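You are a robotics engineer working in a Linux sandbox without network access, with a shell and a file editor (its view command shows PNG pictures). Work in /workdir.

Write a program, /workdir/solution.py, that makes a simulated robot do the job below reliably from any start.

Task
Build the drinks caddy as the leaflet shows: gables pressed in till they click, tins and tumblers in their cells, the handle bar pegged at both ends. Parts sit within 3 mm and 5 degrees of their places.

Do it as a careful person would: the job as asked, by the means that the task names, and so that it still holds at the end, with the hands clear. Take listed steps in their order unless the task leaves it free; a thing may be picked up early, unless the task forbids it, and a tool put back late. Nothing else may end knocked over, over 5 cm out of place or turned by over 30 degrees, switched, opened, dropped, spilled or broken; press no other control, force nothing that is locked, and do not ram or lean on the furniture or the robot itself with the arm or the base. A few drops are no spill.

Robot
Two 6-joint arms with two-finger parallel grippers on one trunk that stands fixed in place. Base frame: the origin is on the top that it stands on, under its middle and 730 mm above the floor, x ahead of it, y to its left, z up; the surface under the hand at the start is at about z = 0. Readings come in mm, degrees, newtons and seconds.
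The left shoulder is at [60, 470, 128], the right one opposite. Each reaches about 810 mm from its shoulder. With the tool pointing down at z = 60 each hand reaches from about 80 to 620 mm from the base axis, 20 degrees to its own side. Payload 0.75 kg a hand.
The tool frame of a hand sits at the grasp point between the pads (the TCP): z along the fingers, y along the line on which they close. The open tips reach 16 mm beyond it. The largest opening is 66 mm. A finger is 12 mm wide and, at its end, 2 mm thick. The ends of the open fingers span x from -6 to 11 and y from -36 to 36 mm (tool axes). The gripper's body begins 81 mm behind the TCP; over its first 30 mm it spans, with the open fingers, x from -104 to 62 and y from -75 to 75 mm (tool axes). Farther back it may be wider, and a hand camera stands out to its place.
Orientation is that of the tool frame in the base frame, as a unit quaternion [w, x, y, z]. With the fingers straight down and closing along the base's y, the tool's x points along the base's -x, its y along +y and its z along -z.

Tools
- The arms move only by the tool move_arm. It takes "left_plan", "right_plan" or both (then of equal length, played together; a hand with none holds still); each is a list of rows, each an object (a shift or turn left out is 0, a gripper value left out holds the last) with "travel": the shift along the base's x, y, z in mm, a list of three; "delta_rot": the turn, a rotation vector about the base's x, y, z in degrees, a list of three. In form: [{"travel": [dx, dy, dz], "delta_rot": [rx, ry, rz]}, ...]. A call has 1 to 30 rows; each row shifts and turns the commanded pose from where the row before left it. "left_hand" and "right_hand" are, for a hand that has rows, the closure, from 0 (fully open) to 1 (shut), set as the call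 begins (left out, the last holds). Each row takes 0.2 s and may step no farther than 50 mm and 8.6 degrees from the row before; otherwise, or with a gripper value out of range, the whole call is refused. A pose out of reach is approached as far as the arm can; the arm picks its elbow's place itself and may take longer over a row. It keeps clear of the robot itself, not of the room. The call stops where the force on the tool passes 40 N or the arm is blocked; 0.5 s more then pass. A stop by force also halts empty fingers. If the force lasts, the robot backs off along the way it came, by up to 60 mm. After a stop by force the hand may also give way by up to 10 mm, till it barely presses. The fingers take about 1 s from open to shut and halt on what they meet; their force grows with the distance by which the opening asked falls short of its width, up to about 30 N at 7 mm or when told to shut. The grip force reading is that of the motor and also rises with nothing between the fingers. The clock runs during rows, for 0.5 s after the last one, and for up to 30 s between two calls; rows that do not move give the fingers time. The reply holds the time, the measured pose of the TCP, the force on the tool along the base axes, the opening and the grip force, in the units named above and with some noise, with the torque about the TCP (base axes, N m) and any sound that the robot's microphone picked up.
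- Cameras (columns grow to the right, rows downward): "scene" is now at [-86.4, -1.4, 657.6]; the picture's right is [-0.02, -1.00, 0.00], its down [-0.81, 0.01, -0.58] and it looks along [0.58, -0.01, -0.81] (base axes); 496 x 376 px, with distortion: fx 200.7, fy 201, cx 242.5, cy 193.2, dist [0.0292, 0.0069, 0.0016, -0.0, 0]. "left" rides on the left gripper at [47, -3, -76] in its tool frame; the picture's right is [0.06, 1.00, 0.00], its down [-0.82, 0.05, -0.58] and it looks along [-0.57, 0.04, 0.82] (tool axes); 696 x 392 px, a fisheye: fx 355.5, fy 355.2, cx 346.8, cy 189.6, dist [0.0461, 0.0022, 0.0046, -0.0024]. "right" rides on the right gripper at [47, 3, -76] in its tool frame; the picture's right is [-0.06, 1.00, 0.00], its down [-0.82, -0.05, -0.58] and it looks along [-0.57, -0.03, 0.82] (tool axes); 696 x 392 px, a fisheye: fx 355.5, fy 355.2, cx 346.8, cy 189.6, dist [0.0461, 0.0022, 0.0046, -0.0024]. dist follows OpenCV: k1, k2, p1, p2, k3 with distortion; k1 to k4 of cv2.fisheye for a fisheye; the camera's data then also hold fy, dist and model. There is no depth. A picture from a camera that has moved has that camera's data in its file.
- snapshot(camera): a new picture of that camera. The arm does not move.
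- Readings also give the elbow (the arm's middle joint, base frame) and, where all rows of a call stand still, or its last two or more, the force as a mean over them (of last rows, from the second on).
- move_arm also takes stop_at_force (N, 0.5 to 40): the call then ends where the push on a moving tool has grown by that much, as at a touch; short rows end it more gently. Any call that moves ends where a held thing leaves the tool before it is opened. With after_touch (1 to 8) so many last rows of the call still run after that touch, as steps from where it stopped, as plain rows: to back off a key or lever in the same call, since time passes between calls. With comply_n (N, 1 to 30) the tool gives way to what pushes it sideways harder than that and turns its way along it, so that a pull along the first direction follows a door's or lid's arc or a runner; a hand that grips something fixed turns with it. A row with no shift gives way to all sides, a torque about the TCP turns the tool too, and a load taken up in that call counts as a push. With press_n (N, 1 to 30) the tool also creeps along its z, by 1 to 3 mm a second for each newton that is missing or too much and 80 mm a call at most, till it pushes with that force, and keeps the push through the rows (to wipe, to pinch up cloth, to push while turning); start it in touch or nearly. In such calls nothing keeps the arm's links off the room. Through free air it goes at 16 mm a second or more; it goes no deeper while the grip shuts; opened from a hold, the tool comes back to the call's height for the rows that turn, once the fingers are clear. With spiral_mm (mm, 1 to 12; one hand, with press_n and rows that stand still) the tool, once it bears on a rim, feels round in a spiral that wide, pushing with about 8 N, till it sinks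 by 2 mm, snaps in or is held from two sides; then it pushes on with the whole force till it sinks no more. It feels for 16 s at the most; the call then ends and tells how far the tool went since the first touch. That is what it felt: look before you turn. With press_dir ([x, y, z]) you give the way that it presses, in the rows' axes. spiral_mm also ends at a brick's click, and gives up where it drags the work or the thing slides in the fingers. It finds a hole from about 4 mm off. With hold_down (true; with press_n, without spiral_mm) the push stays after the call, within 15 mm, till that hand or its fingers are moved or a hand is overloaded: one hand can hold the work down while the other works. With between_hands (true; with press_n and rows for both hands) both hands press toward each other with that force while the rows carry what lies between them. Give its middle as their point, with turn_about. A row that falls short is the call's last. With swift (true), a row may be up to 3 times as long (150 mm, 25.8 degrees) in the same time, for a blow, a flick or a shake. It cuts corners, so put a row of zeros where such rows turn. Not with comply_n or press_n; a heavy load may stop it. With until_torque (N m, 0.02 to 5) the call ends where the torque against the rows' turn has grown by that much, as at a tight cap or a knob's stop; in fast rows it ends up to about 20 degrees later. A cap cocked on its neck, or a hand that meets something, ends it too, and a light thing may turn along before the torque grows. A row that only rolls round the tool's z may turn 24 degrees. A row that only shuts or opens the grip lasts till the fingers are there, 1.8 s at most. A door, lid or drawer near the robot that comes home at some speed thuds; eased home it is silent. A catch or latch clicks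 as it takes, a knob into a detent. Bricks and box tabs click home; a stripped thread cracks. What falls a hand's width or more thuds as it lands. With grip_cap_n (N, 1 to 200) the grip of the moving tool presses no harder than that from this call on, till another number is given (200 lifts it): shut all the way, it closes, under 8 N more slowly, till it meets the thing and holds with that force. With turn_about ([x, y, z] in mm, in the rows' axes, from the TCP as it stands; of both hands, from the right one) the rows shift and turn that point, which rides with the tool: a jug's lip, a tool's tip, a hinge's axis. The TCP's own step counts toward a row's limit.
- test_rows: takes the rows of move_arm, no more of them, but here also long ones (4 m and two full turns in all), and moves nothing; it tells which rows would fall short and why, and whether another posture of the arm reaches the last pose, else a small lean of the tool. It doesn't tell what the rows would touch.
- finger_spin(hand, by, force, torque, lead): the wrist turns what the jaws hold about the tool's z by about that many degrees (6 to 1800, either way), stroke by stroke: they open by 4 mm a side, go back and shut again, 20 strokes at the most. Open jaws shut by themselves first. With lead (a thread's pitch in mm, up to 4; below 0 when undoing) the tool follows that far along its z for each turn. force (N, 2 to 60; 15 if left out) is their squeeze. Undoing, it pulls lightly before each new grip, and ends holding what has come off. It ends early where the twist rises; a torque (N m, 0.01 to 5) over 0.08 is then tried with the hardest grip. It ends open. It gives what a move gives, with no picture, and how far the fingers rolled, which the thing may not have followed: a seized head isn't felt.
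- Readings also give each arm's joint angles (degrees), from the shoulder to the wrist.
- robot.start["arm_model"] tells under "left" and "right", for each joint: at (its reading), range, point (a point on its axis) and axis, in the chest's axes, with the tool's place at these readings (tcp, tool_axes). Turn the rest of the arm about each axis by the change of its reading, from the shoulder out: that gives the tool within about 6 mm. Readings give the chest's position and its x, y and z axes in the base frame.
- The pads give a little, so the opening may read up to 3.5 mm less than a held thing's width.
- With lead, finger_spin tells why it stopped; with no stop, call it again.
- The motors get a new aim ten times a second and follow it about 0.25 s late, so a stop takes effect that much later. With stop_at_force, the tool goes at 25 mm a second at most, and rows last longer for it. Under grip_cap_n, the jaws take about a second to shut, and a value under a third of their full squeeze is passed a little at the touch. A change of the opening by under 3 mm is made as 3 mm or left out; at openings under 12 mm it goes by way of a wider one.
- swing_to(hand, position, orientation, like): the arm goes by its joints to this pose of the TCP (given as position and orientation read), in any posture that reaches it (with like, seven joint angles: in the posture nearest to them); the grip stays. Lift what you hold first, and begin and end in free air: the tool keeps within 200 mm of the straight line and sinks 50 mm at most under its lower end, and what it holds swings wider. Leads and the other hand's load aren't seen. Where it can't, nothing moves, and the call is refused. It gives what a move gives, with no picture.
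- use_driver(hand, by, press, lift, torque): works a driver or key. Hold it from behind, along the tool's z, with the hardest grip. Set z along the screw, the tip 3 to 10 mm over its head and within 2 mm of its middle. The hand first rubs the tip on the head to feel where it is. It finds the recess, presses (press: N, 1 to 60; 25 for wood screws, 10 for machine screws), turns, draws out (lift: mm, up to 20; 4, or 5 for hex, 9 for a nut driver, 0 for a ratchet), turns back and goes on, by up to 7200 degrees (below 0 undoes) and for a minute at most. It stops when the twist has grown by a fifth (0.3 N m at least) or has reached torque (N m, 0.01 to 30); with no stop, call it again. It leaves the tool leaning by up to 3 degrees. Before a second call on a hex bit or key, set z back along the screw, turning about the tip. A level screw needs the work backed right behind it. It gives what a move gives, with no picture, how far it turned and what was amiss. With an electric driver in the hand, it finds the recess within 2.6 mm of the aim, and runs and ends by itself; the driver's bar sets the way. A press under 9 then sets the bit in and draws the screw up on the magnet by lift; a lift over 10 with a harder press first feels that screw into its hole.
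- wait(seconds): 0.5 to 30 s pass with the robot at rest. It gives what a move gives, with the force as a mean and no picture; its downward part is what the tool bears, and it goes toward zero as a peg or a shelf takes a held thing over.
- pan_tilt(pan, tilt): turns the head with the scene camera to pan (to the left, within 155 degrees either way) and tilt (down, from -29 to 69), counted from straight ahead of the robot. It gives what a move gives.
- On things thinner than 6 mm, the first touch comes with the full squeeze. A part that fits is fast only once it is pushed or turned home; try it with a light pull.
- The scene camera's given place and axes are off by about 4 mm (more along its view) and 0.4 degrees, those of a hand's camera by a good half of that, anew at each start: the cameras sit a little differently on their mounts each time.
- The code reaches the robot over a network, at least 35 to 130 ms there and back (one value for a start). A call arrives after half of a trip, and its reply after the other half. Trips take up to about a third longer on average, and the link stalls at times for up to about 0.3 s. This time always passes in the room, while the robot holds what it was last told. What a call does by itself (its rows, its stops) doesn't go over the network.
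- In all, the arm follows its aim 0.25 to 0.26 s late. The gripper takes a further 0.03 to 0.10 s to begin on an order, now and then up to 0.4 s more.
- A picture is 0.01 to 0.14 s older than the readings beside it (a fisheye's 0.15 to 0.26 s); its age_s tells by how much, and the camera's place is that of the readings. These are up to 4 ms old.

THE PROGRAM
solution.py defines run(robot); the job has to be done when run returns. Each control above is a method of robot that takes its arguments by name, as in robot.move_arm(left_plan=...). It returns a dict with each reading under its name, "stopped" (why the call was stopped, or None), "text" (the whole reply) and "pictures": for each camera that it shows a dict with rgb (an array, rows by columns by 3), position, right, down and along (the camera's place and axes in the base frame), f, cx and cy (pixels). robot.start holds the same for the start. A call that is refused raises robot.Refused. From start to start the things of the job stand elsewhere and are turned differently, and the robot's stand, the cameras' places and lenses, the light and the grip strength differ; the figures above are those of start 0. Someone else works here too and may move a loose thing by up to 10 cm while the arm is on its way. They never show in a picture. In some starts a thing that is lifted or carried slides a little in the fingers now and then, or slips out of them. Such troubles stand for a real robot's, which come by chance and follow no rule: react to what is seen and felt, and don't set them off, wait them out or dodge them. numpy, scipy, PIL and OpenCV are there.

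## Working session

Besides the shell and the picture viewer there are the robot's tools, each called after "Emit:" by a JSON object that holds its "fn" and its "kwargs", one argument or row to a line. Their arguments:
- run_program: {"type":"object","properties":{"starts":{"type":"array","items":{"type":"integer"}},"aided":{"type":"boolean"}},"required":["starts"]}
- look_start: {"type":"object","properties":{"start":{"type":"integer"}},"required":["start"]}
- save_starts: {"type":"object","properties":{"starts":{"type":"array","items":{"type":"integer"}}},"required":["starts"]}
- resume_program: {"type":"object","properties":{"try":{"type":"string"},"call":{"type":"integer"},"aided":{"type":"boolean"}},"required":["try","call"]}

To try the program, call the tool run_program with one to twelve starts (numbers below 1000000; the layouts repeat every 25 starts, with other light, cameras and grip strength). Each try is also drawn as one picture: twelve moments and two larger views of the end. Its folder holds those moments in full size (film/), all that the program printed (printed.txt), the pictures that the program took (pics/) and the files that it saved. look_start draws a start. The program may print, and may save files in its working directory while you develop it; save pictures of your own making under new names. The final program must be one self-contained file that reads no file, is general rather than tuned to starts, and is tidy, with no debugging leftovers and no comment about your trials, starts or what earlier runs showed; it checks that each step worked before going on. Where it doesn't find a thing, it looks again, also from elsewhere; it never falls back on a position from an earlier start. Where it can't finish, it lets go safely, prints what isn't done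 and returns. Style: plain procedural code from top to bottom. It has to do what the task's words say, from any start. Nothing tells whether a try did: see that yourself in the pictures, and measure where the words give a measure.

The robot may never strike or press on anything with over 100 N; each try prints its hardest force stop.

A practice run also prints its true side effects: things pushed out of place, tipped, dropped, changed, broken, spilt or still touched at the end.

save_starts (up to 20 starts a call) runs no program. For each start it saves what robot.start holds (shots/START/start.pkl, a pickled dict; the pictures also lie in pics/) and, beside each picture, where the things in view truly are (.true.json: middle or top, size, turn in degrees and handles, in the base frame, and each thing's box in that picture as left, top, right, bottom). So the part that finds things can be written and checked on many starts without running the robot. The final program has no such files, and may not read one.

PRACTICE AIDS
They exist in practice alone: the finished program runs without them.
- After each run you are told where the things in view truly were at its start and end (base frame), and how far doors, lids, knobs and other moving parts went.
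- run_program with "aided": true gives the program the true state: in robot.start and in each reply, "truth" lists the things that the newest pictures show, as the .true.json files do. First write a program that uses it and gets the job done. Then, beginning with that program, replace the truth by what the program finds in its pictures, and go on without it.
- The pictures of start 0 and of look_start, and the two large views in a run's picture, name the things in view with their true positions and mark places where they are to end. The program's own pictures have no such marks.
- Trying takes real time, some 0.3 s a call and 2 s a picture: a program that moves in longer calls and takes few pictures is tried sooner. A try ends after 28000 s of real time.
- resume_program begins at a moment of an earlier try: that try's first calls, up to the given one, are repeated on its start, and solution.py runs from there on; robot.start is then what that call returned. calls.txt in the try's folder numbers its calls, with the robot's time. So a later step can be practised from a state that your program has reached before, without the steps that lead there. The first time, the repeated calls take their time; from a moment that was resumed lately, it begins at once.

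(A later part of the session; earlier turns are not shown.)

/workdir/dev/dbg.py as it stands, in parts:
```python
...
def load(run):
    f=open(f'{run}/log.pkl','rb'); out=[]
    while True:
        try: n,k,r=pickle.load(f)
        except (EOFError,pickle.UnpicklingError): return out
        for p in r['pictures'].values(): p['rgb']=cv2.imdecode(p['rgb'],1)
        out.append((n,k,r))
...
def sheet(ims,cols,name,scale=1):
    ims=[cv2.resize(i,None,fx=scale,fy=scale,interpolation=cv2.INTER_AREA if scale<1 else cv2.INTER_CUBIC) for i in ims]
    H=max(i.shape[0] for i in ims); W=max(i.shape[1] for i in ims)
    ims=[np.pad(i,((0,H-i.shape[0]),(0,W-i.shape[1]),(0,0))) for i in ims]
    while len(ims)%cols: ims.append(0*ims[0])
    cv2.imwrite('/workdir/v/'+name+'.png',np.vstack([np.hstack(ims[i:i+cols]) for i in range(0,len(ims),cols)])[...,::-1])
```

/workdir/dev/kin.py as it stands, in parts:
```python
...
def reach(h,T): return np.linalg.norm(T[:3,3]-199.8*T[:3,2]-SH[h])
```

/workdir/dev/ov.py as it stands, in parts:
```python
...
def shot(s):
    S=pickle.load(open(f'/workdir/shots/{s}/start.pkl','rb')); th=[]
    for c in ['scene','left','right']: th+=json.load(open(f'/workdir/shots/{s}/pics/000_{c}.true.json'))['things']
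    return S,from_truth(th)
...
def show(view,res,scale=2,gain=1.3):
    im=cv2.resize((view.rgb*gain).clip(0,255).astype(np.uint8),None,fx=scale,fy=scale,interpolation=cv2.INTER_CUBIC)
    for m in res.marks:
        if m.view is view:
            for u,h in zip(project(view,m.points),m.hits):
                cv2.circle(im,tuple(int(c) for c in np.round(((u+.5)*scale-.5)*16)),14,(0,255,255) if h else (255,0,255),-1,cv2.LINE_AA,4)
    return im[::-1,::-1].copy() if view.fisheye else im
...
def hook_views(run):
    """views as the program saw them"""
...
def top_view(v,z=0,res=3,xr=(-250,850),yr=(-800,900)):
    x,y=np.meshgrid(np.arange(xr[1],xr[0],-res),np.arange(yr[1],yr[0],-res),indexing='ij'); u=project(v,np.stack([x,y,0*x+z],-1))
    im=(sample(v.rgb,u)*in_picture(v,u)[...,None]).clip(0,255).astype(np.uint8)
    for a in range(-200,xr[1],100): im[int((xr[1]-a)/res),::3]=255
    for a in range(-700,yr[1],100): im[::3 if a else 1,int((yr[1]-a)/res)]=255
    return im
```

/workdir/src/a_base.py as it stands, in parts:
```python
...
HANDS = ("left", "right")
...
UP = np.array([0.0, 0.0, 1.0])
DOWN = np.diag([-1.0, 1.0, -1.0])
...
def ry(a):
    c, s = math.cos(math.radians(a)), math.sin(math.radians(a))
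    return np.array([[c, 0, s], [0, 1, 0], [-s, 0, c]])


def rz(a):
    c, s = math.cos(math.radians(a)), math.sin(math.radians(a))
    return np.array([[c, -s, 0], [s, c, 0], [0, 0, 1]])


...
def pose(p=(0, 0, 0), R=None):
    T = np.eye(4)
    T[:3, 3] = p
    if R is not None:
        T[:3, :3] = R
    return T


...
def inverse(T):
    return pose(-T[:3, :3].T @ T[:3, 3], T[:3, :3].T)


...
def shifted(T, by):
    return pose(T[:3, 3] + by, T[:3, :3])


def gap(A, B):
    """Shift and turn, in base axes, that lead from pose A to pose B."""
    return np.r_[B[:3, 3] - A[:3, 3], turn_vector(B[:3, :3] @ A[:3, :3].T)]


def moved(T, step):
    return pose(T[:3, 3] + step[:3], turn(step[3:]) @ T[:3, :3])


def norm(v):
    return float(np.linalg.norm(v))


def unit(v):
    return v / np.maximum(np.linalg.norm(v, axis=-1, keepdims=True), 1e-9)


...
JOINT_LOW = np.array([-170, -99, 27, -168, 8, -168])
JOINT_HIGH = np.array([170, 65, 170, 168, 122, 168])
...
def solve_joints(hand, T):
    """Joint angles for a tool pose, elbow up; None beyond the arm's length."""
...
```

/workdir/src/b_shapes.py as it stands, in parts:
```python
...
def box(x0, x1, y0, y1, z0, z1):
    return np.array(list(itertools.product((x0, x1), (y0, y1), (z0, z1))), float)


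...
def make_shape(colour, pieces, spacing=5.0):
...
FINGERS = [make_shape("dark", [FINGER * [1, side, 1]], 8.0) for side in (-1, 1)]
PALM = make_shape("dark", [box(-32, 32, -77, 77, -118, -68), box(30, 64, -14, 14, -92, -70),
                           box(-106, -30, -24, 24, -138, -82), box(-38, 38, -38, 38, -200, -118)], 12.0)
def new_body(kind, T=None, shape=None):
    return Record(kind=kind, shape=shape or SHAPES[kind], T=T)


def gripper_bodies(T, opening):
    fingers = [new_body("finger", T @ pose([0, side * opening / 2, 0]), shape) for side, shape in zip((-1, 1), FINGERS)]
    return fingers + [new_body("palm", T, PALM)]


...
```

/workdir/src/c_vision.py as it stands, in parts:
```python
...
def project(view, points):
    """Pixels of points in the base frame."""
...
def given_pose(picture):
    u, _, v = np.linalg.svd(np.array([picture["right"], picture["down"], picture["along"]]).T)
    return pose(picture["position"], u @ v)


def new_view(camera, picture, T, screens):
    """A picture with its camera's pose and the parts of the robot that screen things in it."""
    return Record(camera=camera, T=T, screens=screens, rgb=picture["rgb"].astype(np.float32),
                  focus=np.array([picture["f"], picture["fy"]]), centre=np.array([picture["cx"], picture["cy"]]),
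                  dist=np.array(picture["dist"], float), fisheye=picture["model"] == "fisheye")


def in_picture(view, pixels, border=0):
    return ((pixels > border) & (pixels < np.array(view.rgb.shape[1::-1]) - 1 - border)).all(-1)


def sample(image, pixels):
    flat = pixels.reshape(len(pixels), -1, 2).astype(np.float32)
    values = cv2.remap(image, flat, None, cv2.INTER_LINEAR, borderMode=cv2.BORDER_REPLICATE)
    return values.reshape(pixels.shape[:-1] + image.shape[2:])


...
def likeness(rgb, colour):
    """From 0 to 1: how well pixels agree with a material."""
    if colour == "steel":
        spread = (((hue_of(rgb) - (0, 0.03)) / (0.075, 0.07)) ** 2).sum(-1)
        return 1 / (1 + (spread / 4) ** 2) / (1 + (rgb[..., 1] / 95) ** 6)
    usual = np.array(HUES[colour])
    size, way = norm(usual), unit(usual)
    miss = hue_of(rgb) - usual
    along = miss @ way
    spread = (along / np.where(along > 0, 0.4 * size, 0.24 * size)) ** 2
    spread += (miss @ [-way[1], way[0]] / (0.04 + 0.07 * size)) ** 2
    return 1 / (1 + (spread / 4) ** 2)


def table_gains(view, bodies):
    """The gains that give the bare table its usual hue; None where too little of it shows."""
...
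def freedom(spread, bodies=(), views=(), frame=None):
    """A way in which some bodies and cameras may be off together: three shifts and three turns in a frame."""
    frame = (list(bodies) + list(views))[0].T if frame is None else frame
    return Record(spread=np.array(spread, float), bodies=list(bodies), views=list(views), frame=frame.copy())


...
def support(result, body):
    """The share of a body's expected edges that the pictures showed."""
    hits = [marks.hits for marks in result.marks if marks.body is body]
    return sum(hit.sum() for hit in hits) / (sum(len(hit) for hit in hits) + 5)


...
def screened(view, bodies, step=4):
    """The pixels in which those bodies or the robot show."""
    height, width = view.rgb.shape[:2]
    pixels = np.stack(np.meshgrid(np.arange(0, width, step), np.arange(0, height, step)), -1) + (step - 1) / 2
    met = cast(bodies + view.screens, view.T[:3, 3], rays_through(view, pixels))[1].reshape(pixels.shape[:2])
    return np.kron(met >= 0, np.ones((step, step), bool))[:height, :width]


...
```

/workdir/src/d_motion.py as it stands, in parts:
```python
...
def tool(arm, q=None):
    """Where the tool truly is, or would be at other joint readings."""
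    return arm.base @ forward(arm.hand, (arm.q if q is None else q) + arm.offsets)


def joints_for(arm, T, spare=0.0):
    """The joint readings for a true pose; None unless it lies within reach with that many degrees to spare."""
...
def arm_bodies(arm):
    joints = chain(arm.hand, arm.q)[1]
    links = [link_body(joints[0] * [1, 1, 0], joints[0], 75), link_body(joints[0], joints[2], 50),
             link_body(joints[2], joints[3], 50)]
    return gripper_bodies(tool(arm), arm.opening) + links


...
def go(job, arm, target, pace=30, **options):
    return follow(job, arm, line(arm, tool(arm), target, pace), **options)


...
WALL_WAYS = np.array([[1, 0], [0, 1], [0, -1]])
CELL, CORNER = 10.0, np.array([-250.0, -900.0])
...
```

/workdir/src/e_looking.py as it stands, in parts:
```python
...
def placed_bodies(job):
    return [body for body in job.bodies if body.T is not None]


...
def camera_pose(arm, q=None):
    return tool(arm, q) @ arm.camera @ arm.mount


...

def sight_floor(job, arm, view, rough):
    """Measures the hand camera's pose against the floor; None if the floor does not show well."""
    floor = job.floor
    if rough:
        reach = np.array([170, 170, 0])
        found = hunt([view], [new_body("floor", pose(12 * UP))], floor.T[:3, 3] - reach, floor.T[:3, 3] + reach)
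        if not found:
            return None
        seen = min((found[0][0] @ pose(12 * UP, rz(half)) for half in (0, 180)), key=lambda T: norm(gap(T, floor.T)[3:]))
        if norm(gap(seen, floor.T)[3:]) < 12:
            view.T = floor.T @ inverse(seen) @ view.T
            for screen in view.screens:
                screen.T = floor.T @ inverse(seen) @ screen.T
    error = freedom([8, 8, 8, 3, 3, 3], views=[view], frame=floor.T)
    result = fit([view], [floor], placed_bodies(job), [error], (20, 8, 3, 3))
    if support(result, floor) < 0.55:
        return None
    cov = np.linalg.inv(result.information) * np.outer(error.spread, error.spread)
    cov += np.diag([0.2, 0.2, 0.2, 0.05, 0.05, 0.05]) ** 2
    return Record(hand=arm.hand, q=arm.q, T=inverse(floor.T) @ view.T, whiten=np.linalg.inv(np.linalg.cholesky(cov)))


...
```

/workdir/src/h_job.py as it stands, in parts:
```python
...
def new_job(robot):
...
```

View /workdir/v/a.png

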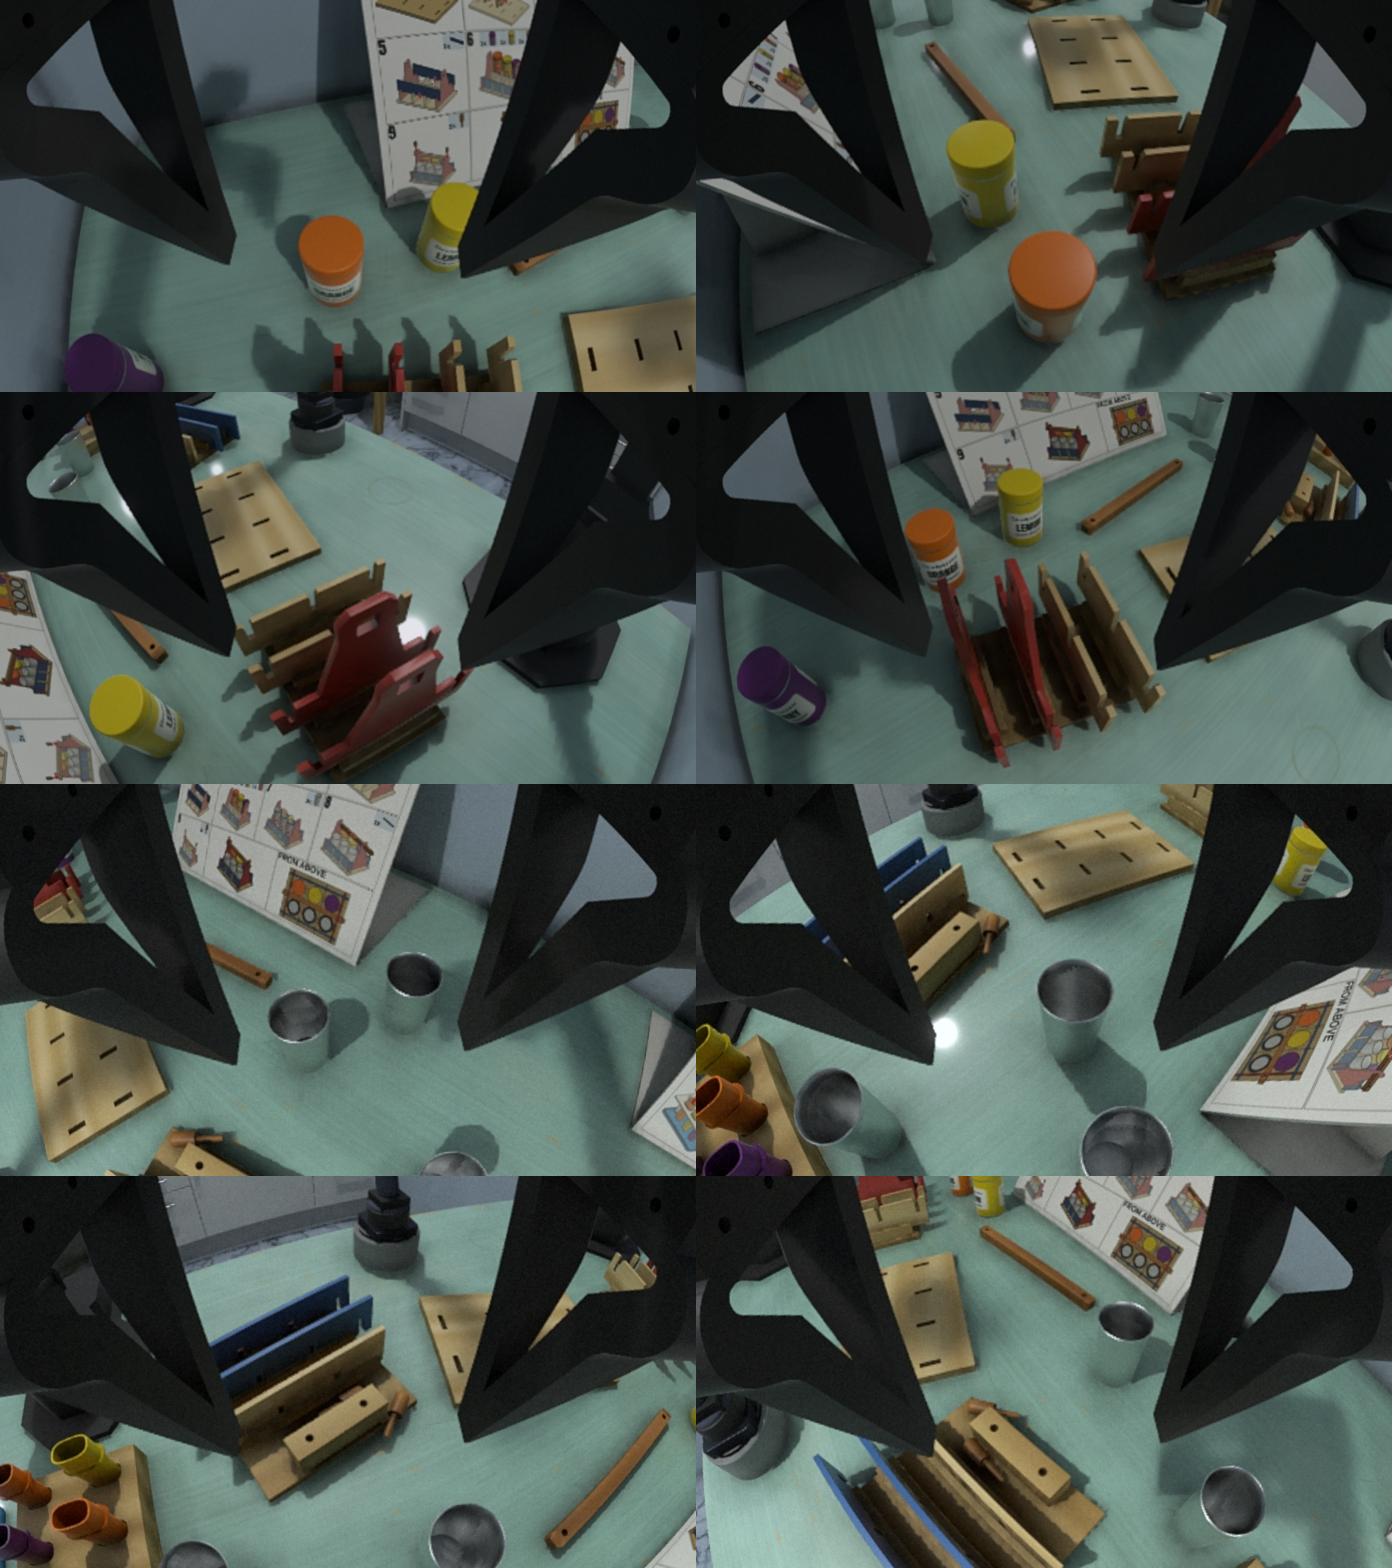

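```bash
cd /workdir && mkdir -p bak && cp -r src bak/src_ctx2 && export OMP_NUM_THREADS=1 OPENBLAS_NUM_THREADS=1 && python - <<'E'
import re
p='/workdir/src/b_shapes.py'; s=open(p).read()
s=s.replace('''PALM = make_shape''','''FINGERTIP = np.vstack([box(-1.56, 8.36, -0.07, 1.77, 15.6, 15.6), box(-11.6, 13.85, 2.72, 13.88, -12, -12)])[::2]
FINGERTIPS = [make_shape("black", [FINGERTIP * [1, side, 1]], 1.0) for side in (-1, 1)]
PALM = make_shape''')
s=s.replace('''def gripper_bodies(T, opening):
    fingers = [new_body("finger", T @ pose([0, side * opening / 2, 0]), shape) for side, shape in zip((-1, 1), FINGERS)]
    return fingers + [new_body("palm", T, PALM)]
''','''def finger_bodies(T, opening, shapes):
    return [new_body("finger", T @ pose([0, side * opening / 2, 0]), shape) for side, shape in zip((-1, 1), shapes)]


def gripper_bodies(T, opening):
    return finger_bodies(T, opening, FINGERS) + [new_body("palm", T, PALM)]
''')
open(p,'w').write(s)
p='/workdir/src/c_vision.py'; s=open(p).read()
s=s.replace('''    if colour == "steel":
        spread''','''    if colour == "black":
        return 1 / (1 + (rgb[..., 1] / 50) ** 4)
    if colour == "steel":
        spread''')
open(p,'w').write(s)
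p='/workdir/src/e_looking.py'; s=open(p).read()
s=s.replace('''def sight_floor(''','''def new_sight(arm, q, T, error, result, slack):
    """A measured camera pose with what turns a miss against it into standard deviations."""
    cov = np.linalg.inv(result.information) * np.outer(error.spread, error.spread) + np.diag(slack) ** 2
    return Record(hand=arm.hand, q=q, T=T, whiten=np.linalg.inv(np.linalg.cholesky(cov)))


def sight_fingertips(arm, view):
    """Measures the hand camera's pose against its fingertips; None if they do not show well."""
    tips = finger_bodies(tool(arm), arm.opening, FINGERTIPS)
    bare = Record(**dict(vars(view), screens=[]))
    error = freedom([3, 3, 3, 0.6, 0.6, 0.6], views=[bare], frame=tool(arm))
    result = fit([bare], tips, tips, [error], (20, 5, 3))
    if min(support(result, tip) for tip in tips) < 0.4:
        return None
    return new_sight(arm, None, inverse(tool(arm)) @ bare.T, error, result, [0.4, 0.25, 0.4, 0.15, 0.15, 0.15])


def sight_floor(''')
s=s.replace('''    cov = np.linalg.inv(result.information) * np.outer(error.spread, error.spread)
    cov += np.diag([0.2, 0.2, 0.2, 0.05, 0.05, 0.05]) ** 2
    return Record(hand=arm.hand, q=arm.q, T=inverse(floor.T) @ view.T, whiten=np.linalg.inv(np.linalg.cholesky(cov)))
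''','''    return new_sight(arm, arm.q, inverse(floor.T) @ view.T, error, result, [0.2, 0.2, 0.2, 0.05, 0.05, 0.05])
''')
open(p,'w').write(s)
E
cat > /tmp/a.py <<'E'
exec(open('/workdir/dev/ov.py').read())
ims=[]
for run in ['runs/009_start13','runs/009_start9','runs/008_start3']:
    L=load(run); job=new_job(Record(start=L[0][2])); V=hook_views(run)
    for h in HANDS:
        a=job.arms[h]; n=0
        for v in V:
            if v.camera!=h or v.who!='sight_floor': continue
            a.q=solve_joints(h,given_pose(v.raw)@inverse(a.camera)); v.T=camera_pose(a); a.opening=v.k['op'][h]
            _f=fit; R=[]
            def fit(*x,**k):
                r=_f(*x,**k); R.append((x[0][0],r,[support(r,b) for b in x[1]])); return r
            s=sight_fingertips(a,v); fit=_f
            print(run[-7:],h,np.round(R[0][2],2),None if s is None else gap(np.eye(4),s.T@inverse(a.camera)),R[0][1].doubts[0])
            n+=1
            if n==1: ims.append(show(R[0][0],R[0][1],2,2.0)[300:600,300:1100])
            if n==4: break
sheet(ims,2,'a',1)
E
python /tmp/a.py
```

```text
start13 left [0.43 0.45] [ 0.63 -1.52  1.09 -0.12 -0.    0.03] [0.05 0.08 0.1  0.23 0.2  0.13]
start13 left [0.43 0.43] [ 0.64 -1.57  0.98 -0.25 -0.01 -0.05] [0.05 0.08 0.1  0.24 0.22 0.14]
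start13 left [0.44 0.45] [ 0.62 -1.57  1.08 -0.17  0.02 -0.03] [0.05 0.08 0.1  0.23 0.2  0.13]
start13 left [0.44 0.55] [ 0.64 -1.52  1.05 -0.01  0.04  0.04] [0.04 0.08 0.1  0.23 0.2  0.13]
start13 right [0.5  0.44] [ 0.58  0.44 -2.21 -0.02 -0.32  0.29] [0.04 0.08 0.08 0.21 0.2  0.12]
start13 right [0.51 0.49] [ 0.59  0.5  -2.19  0.11 -0.21  0.34] [0.04 0.07 0.08 0.2  0.19 0.11]
start13 right [0.45 0.48] [ 0.59  0.39 -2.19 -0.1  -0.24  0.2 ] [0.04 0.08 0.08 0.21 0.2  0.12]
start13 right [0.47 0.48] [ 0.61  0.39 -2.25 -0.12 -0.25  0.2 ] [0.04 0.07 0.08 0.21 0.19 0.12]
_start9 left [0.45 0.41] [-1.92  1.04  1.67 -0.21  0.08 -0.05] [0.04 0.07 0.09 0.22 0.2  0.12]
_start9 left [0.43 0.41] [-1.93  1.03  1.75 -0.23  0.15 -0.08] [0.04 0.06 0.09 0.22 0.21 0.12]
_start9 left [0.42 0.4 ] [-1.89  1.04  1.55 -0.2   0.13 -0.03] [0.04 0.07 0.09 0.22 0.2  0.12]
_start9 left [0.45 0.43] [-1.93  0.98  1.66 -0.42  0.15 -0.13] [0.04 0.06 0.08 0.21 0.21 0.11]
_start9 right [0.52 0.49] [ 0.71 -2.8  -0.76  0.01  0.05  0.26] [0.04 0.07 0.08 0.19 0.2  0.11]
_start9 right [0.52 0.41] [ 0.71 -2.73 -0.76  0.17  0.07  0.36] [0.04 0.07 0.07 0.2  0.19 0.11]
_start9 right [0.47 0.48] [ 0.66 -2.8  -0.53  0.02  0.02  0.28] [0.04 0.07 0.08 0.2  0.2  0.12]
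_start9 right [0.46 0.48] [ 0.74 -2.73 -0.91  0.2  -0.03  0.36] [0.04 0.07 0.08 0.2  0.19 0.11]
_start3 left [0.43 0.45] [ 0.55 -3.54 -1.91  0.04  0.11 -0.02] [0.05 0.08 0.11 0.22 0.21 0.13]
_start3 left [0.38 0.43] None [0.05 0.09 0.11 0.23 0.22 0.13]
_start3 left [0.44 0.44] [ 0.5  -3.59 -1.78 -0.04  0.18 -0.08] [0.05 0.08 0.1  0.22 0.21 0.12]
_start3 left [0.44 0.56] [ 0.51 -3.55 -1.79  0.08  0.13 -0.04] [0.05 0.08 0.1  0.21 0.21 0.12]
_start3 right [0.44 0.45] [-1.4  -0.14 -0.3   0.   -0.13  0.1 ] [0.04 0.07 0.09 0.22 0.2  0.12]
_start3 right [0.45 0.36] None [0.04 0.08 0.09 0.22 0.2  0.12]
_start3 right [0.43 0.41] [-1.43 -0.13 -0.23  0.02 -0.02  0.11] [0.04 0.08 0.1  0.23 0.2  0.12]
_start3 right [0.44 0.43] [-1.43 -0.18 -0.22 -0.06 -0.09  0.04] [0.04 0.08 0.1  0.23 0.2  0.13]
```

View /workdir/v/a.png

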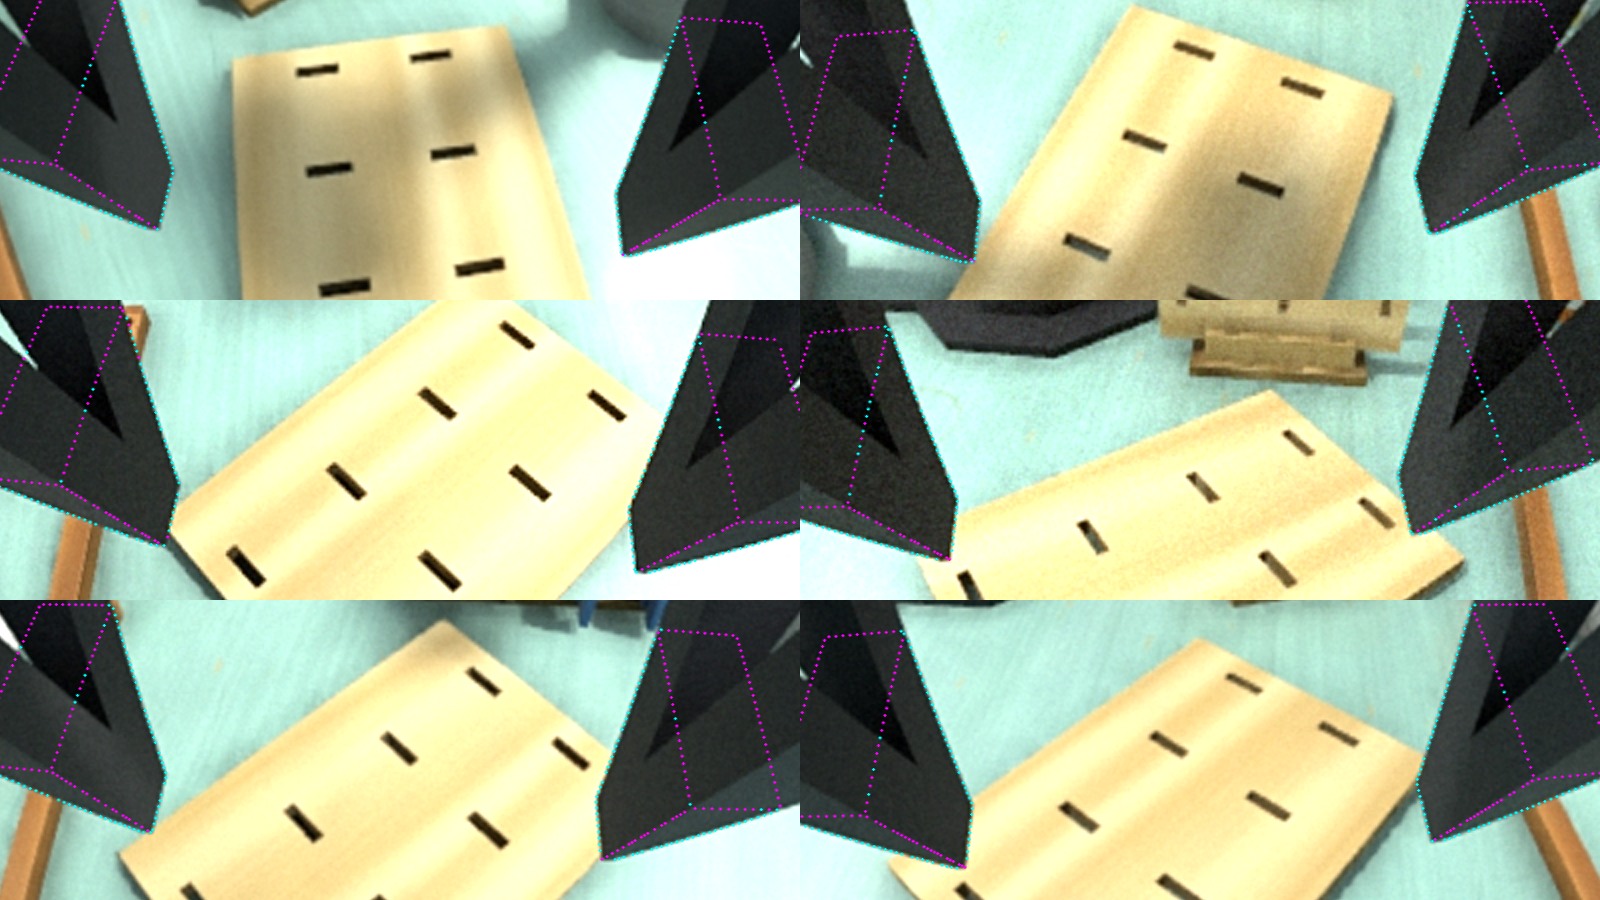

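```bash
cd /workdir && export OMP_NUM_THREADS=1 OPENBLAS_NUM_THREADS=1 && sed -i 's/for tip in tips) < 0.4:/for tip in tips) < 0.3:/' src/e_looking.py && cat > src/f_finding.py <<'E'


# ---------------------------------------------------------------- finding things

def map_room(job, views):
    """Finds the table's far edges, and how high any strange things on it may be."""
    ground = np.stack(np.meshgrid(*map(np.arange, job.heights.shape), [0], indexing="ij"), -1)[:, :, 0] * CELL
    ground[..., :2] += CORNER
    column = ground[:, :, None] + np.arange(0, 330, 15)[:, None] * UP
    bare, odd = np.zeros((2,) + column.shape[:3], bool)
    for view in views:
        hidden = ndimage.binary_dilation(screened(view, placed_bodies(job)), iterations=5)
        table = likeness(cv2.GaussianBlur(view.rgb, (0, 0), 1), "table") > 0.35
        pixels = project(view, column)
        shown = in_picture(view, pixels, 2) & ((column - view.T[:3, 3]) @ view.T[:3, 2] > 150)
        bare |= shown & (sample(np.float32(table), pixels) > 0.5)
        odd |= shown & (sample(np.float32(~table & ~hidden), pixels) > 0.5)
    top = ground[ndimage.binary_opening(bare[..., 0], iterations=2)]
    job.walls = np.sort(top[:, :2] @ WALL_WAYS.T, axis=0)[-12]
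    strange = ndimage.binary_opening(odd[..., 0] & ~bare[..., 0], iterations=2)
    inside = (ground[..., 0] > 0) & (ground[..., :2] @ WALL_WAYS.T < job.walls - 20).all(-1)
    heights = np.minimum(15 * np.cumprod(~bare, axis=2).sum(2), 50 + 1.5 * CELL * ndimage.distance_transform_edt(strange))
    job.heights = ndimage.grey_dilation(heights * (strange & inside), size=3)
E
cat > /tmp/a.py <<'E'
exec(open('/workdir/dev/ov.py').read())
ims=[]
for s in [0,3,9,11,21,13,17,2]:
    S,B=shot(s); job=new_job(Record(start=S)); job.bodies=B
    scr=[b for a in job.arms.values() for b in arm_bodies(a)]
    v=new_view('scene',S['pictures']['scene'],given_pose(S['pictures']['scene']),scr); v.rgb*=table_gains(v,B)
    views=[v]
    import glob
    r=glob.glob(f'runs/00[89]_start{s}')
    if r: views.append(hook_views(r[0])[0])
    t=time.time(); map_room(job,views); print(s,job.walls,time.time()-t)
    im=top_view(views[-1],res=5,xr=(-250,850),yr=(-900,900)).astype(float)*1.3
    H=np.kron(job.heights[::-1,::-1],np.ones((2,2)))
    im[...,0]=np.where(H>0,np.minimum(255,80+H),im[...,0]); im[...,1]*=np.where(H>0,.5,1)
    im=im.clip(0,255).astype(np.uint8)
    im[int((850-job.walls[0])/5)]=(255,255,0); im[:,int((900-job.walls[1])/5)]=(255,255,0); im[:,min(359,int((900+job.walls[2])/5))]=(255,255,0)
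    ims.append(im)
sheet(ims,2,'a',2)
E
python /tmp/a.py
```

```text
0 [760. 620. 880.] 0.18518996238708496
3 [740. 790. 470.] 0.16274714469909668
9 [750. 800. 640.] 0.16188311576843262
11 [760. 590. 880.] 0.1759343147277832
21 [750. 590. 700.] 0.186476469039917
13 [740. 690. 850.] 0.15862178802490234
17 [750. 690. 590.] 0.1791081428527832
2 [760. 650. 650.] 0.1627514362335205
```

View /workdir/v/a.png

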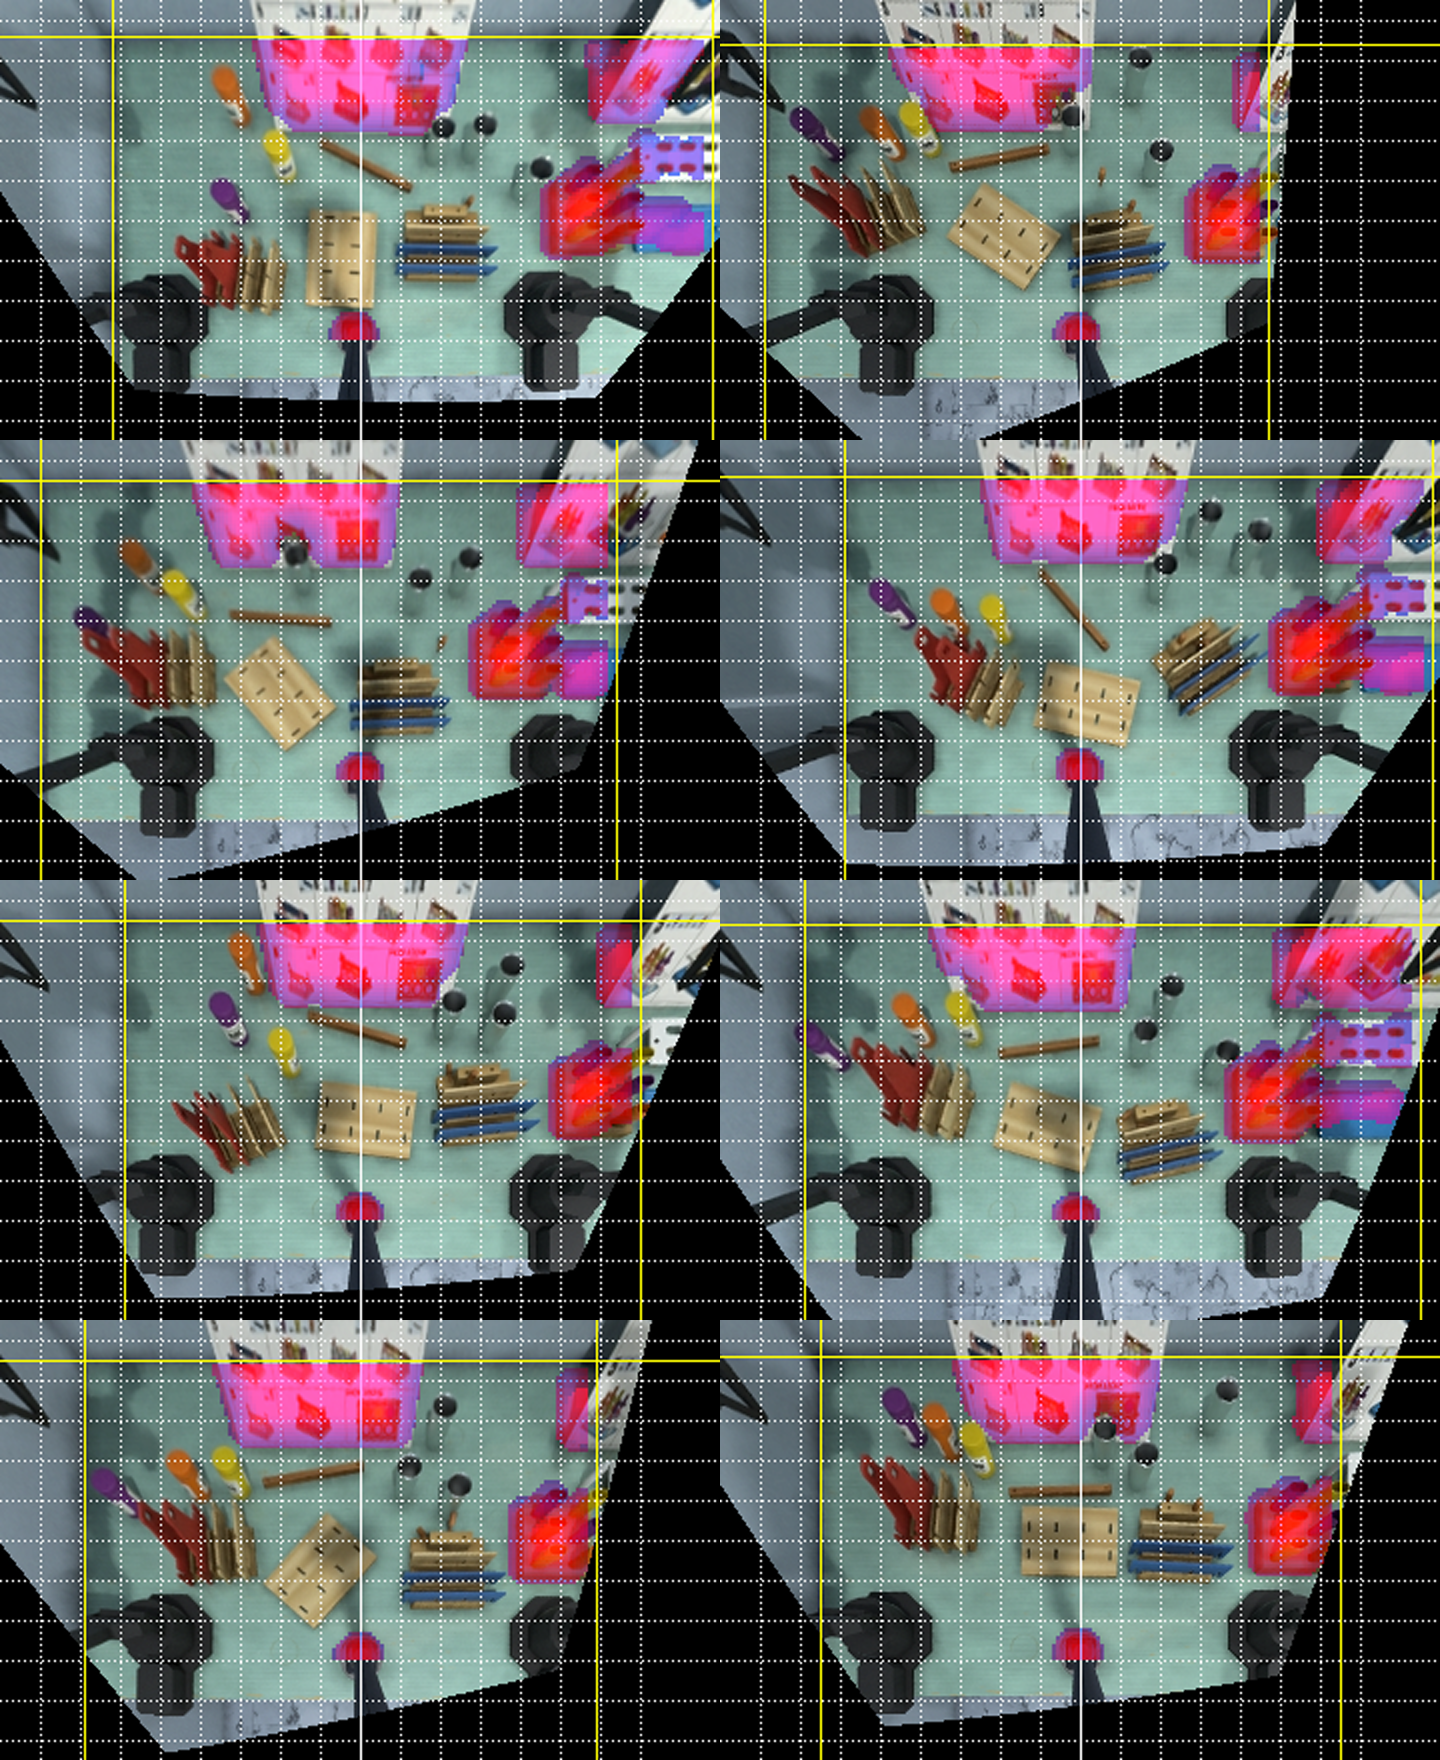

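```bash
cd /workdir && export OMP_NUM_THREADS=1 OPENBLAS_NUM_THREADS=1 && cat > src/g_planning.py <<'E'


# ---------------------------------------------------------------- choosing holds
#
# A grip is the tool's pose in a part's frame. The fingers close along the part's y; the hand may
# lean in its x-z plane.

def grips(xs, zs, tilts):
    return [Record(T=pose([x, 0, z], ry(tilt) @ DOWN), cost=0.3 * abs(tilt) + 0.3 * abs(x - xs[0]) + 8 * zs.index(z))
            for x, z, tilt in itertools.product(xs, zs, tilts)]


def handling(width, opening, entry, grips, step=180):
    """How a kind of part is handled: its width, the opening to take it with, the way from its seat
    to where it first meets the caddy, its grips, and the turns that leave it the same."""
    return Record(width=width, opening=opening, entry=np.array(entry, float), grips=grips,
                  turns=[pose(R=rz(angle)) for angle in range(0, 360, step)])


TILTS = (0, 15, -15, 30, -30, 45, -45)
RAIL = handling(6, 24, [0, 0, 50], grips((0, 14, -14), (42,), TILTS))
TIN = handling(53, 66, [0, 0, 50], grips((0,), (80, 87), TILTS), 15)
HANDLING = {
    "divider": handling(6, 24, [0, 0, 11], grips((14, -14, 30, -30, 45, -45), (32, 43), TILTS)),
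    "gable": handling(6, 24, [0, 0, 11], grips((0,), (100,), TILTS)),
    "middle rail": RAIL, "side rail": RAIL, "orange tin": TIN, "lemon tin": TIN, "berry tin": TIN,
    "tumbler": handling(53, 66, [0, 0, 50], grips((0,), (76, 83), TILTS), 15),
    "bar": handling(16, 36, [-228, 0, 0], grips((-118,), (10,), (-25, -35, -45))),
    "peg": handling(16, 26, [0, 0, 30], grips((0,), (24, 29), TILTS + (60, -60, 75, -75)), 15),
}
HOVER = 8.0


def entry_pose(kind, seat, beyond):
    entry = HANDLING[kind].entry
    return seat @ pose(entry + beyond * unit(entry))


def pick_poses(part, grip):
    """The tool's poses before the grasp, at it, and after the lift."""
    T = part @ grip
    return [T @ pose(-50 * UP), T, shifted(T, 45 * UP)]


def place_poses(kind, seat, grip):
    """The tool's poses from before the entry to the seat, and after letting go."""
    start = entry_pose(kind, seat, HOVER + 12) @ grip
    step = gap(start, seat @ grip)
    shares = np.linspace(0, 1, 2 + int(norm(step[:3]) / 60))
    return [moved(start, step * share) for share in shares] + [seat @ grip @ pose(-35 * UP)]


def reach_option(arm, poses):
    """The postures for some poses and a cost that grows near the joints' limits; None out of reach."""
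    path = []
    for T in poses:
        path.append(joints_for(arm, T, 3))
        if path[-1] is None:
            return None
    path = np.array(path)
    if np.abs(np.diff(path, axis=0)).max() > 45:
        return None
    spare = min((path - JOINT_LOW).min(), (JOINT_HIGH - path).min())
    return Record(poses=poses, path=path, cost=150 / spare, crowding=None)
E
cat > /tmp/a.py <<'E'
exec(open('/workdir/dev/ov.py').read())
S,B=shot(0); job=new_job(Record(start=S))
steps=[('gable','left',pose([x,0,0],rz(90))) for x in(-99,99)]+[('side rail','right',pose([0,y,0])) for y in (-66,66)]+[('lemon tin','left',pose([x,33,0])) for x in (-66,66)]+[('tumbler','right',pose([x,-33,0])) for x in (-66,66)]+[('bar','left',pose([0,0,128])),('bar','right',pose([0,0,128]))]+[('peg','right',pose([x,0,132])) for x in(-111,111)]
def best(kind,h,seat):
    H=HANDLING[kind]; c=99
    for g in H.grips:
        if g.cost>=c: continue
        for S in H.turns[::1 if len(H.turns)<3 else 2]:
            o=reach_option(job.arms[h],place_poses(kind,seat@S,g.T))
            if o and kind=='bar':
                p=np.array([T[:3,3] for T in o.poses]); 
                if np.hypot(p[:,0]+30,p[:,1]).min()<170 or p[0,0]>560: o=None
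            if o: c=min(c,o.cost+g.cost)
    return c
for th in (-45,0,20,35,50,65,80):
    print('theta',th)
    for x in (190,240,290):
        row=[]
        for y in (-20,20,60,100,150,200):
            F=pose([x,y,12],rz(th)); c=[best(k,h,F@s) for k,h,s in steps]
            g=[max(c[0:2]),max(c[2:4]),max(c[4:8]),c[8],c[9],max(c[10:])]
            row.append(' '.join('%2d'%v for v in g))
        print(x,' | '.join(row))
E
time python /tmp/a.py
```

```text
theta -45
190 20  5  8 99 12  9 | 12 11  5 99 12 12 |  5 21  9 16 12 16 |  4 99 13 35 12 18 |  3 99 19 99 18 24 |  4 99 23 99 99 35
240 99  8 10 11 14  9 | 18 17  8 11 14 13 |  9 34  9 13 15 17 |  4 99 13 21 29 19 |  3 99 19 99 99 27 |  4 99 25 99 99 99
290 99 16 13 11 99 11 | 99 32  9 12 99 13 | 18 99 10 13 99 18 |  7 99 14 14 99 20 |  4 99 20 99 99 30 |  3 99 41 99 99 99
theta 0
190  8  6  4 99 99  8 |  4 18  4 99 99 10 |  3 99  8 99 99 13 |  3 99 10 99 99 17 |  3 99 14 99 99 20 |  3 99 19 13 99 27
240  9  8  6 99 99  9 |  6 20  5 99 99 12 |  4 99  9 99 99 15 |  3 99 13 99 99 18 |  3 99 16 99 99 23 |  3 99 20 12 99 31
290 13 12  8 99 99 12 |  9 24  8 99 99 14 |  6 99 11 99 99 18 |  4 99 14 99 99 20 |  3 99 20 99 99 30 |  3 99 25 11 99 99
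theta 20
190  6  5  4 99 99 10 |  4 10  6 99 99 13 |  3 18  9 99 99 17 |  3 49 13 99 99 18 |  3 99 18 99 99 24 |  3 99 21 99 99 35
240  7  6  5 99 99 12 |  4 12  8 99 99 14 |  3 20 11 99 99 18 |  3 43 14 99 99 23 |  3 99 19 99 99 27 |  3 99 40 99 99 40
290  9  9  8 99 99 13 |  6 15 10 99 99 17 |  4 22 13 99 99 19 |  3 99 16 99 99 24 |  3 99 21 99 99 33 |  3 99 99 99 99 99
theta 35
190  9  5  4 18 99 12 |  4  9  8 16 99 14 |  3 15 11 15 99 18 |  3 21 14 15 99 21 |  3 99 20 15 99 28 |  3 99 45 16 99 67
240  9  5  6 99 11 13 |  5 10  9 99 99 17 |  3 15 13 99 99 18 |  3 21 15 37 99 25 |  3 99 20 27 99 34 |  3 99 99 28 99 99
290  9  6  9 99 11 15 |  6 10 12 99 99 18 |  4 15 14 99 99 22 |  3 22 20 99 99 30 |  3 99 23 99 99 99 |  3 99 99 99 99 99
theta 50
190 11  4  6 11 13 13 |  6  6  9 11 99 16 |  4 10 13 12 99 18 |  3 15 15 12 99 23 |  3 23 20 12 99 32 |  3 99 99 13 99 99
240 12  5  8 12 12 14 |  8  9 10 12 12 18 |  4 11 14 13 99 20 |  3 16 19 13 99 24 |  3 23 22 13 99 35 |  3 99 99 14 99 99
290 13  5  9 15 13 17 |  9  9 13 14 12 18 |  5 14 15 15 11 26 |  3 16 19 15 11 29 |  3 24 99 16 99 68 |  3 99 99 17 99 99
theta 65
190 15  4  8 10 14 13 |  9  5  9 11 14 17 |  4  9 13 11 13 19 |  3 14 17 11 99 24 |  3 18 21 11 99 32 |  3 26 99 13 99 99
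240 15  4  8 11 15 14 | 10  6 12 11 14 18 |  5 10 14 11 13 21 |  4 14 20 11 12 28 |  3 21 30 12 11 99 |  3 27 99 12 99 99
290 16  5 10 11 15 17 | 11  8 13 11 14 18 |  7 10 17 11 13 25 |  4 14 20 12 12 29 |  3 21 99 12 11 99 |  3 29 99 13 12 99
theta 80
190 23  4  9 11 15 13 | 13  5 10 11 14 17 |  5  9 14 11 14 19 |  4 11 19 11 13 26 |  3 16 24 12 12 99 |  4 22 99 13 11 99
240 23  4  9 10 14 14 | 14  6 13 10 13 18 |  7 10 15 10 13 21 |  4 14 20 11 12 28 |  3 18 99 11 11 99 |  3 24 99 12 11 99
290 26  5 11 10 12 17 | 15  9 14 10 12 18 | 10 12 20 10 12 24 |  5 15 21 11 11 28 |  3 21 99 11 11 99 |  3 31 99 11 12 99
real	0m9.174s
user	0m9.061s
sys	0m0.057s
```

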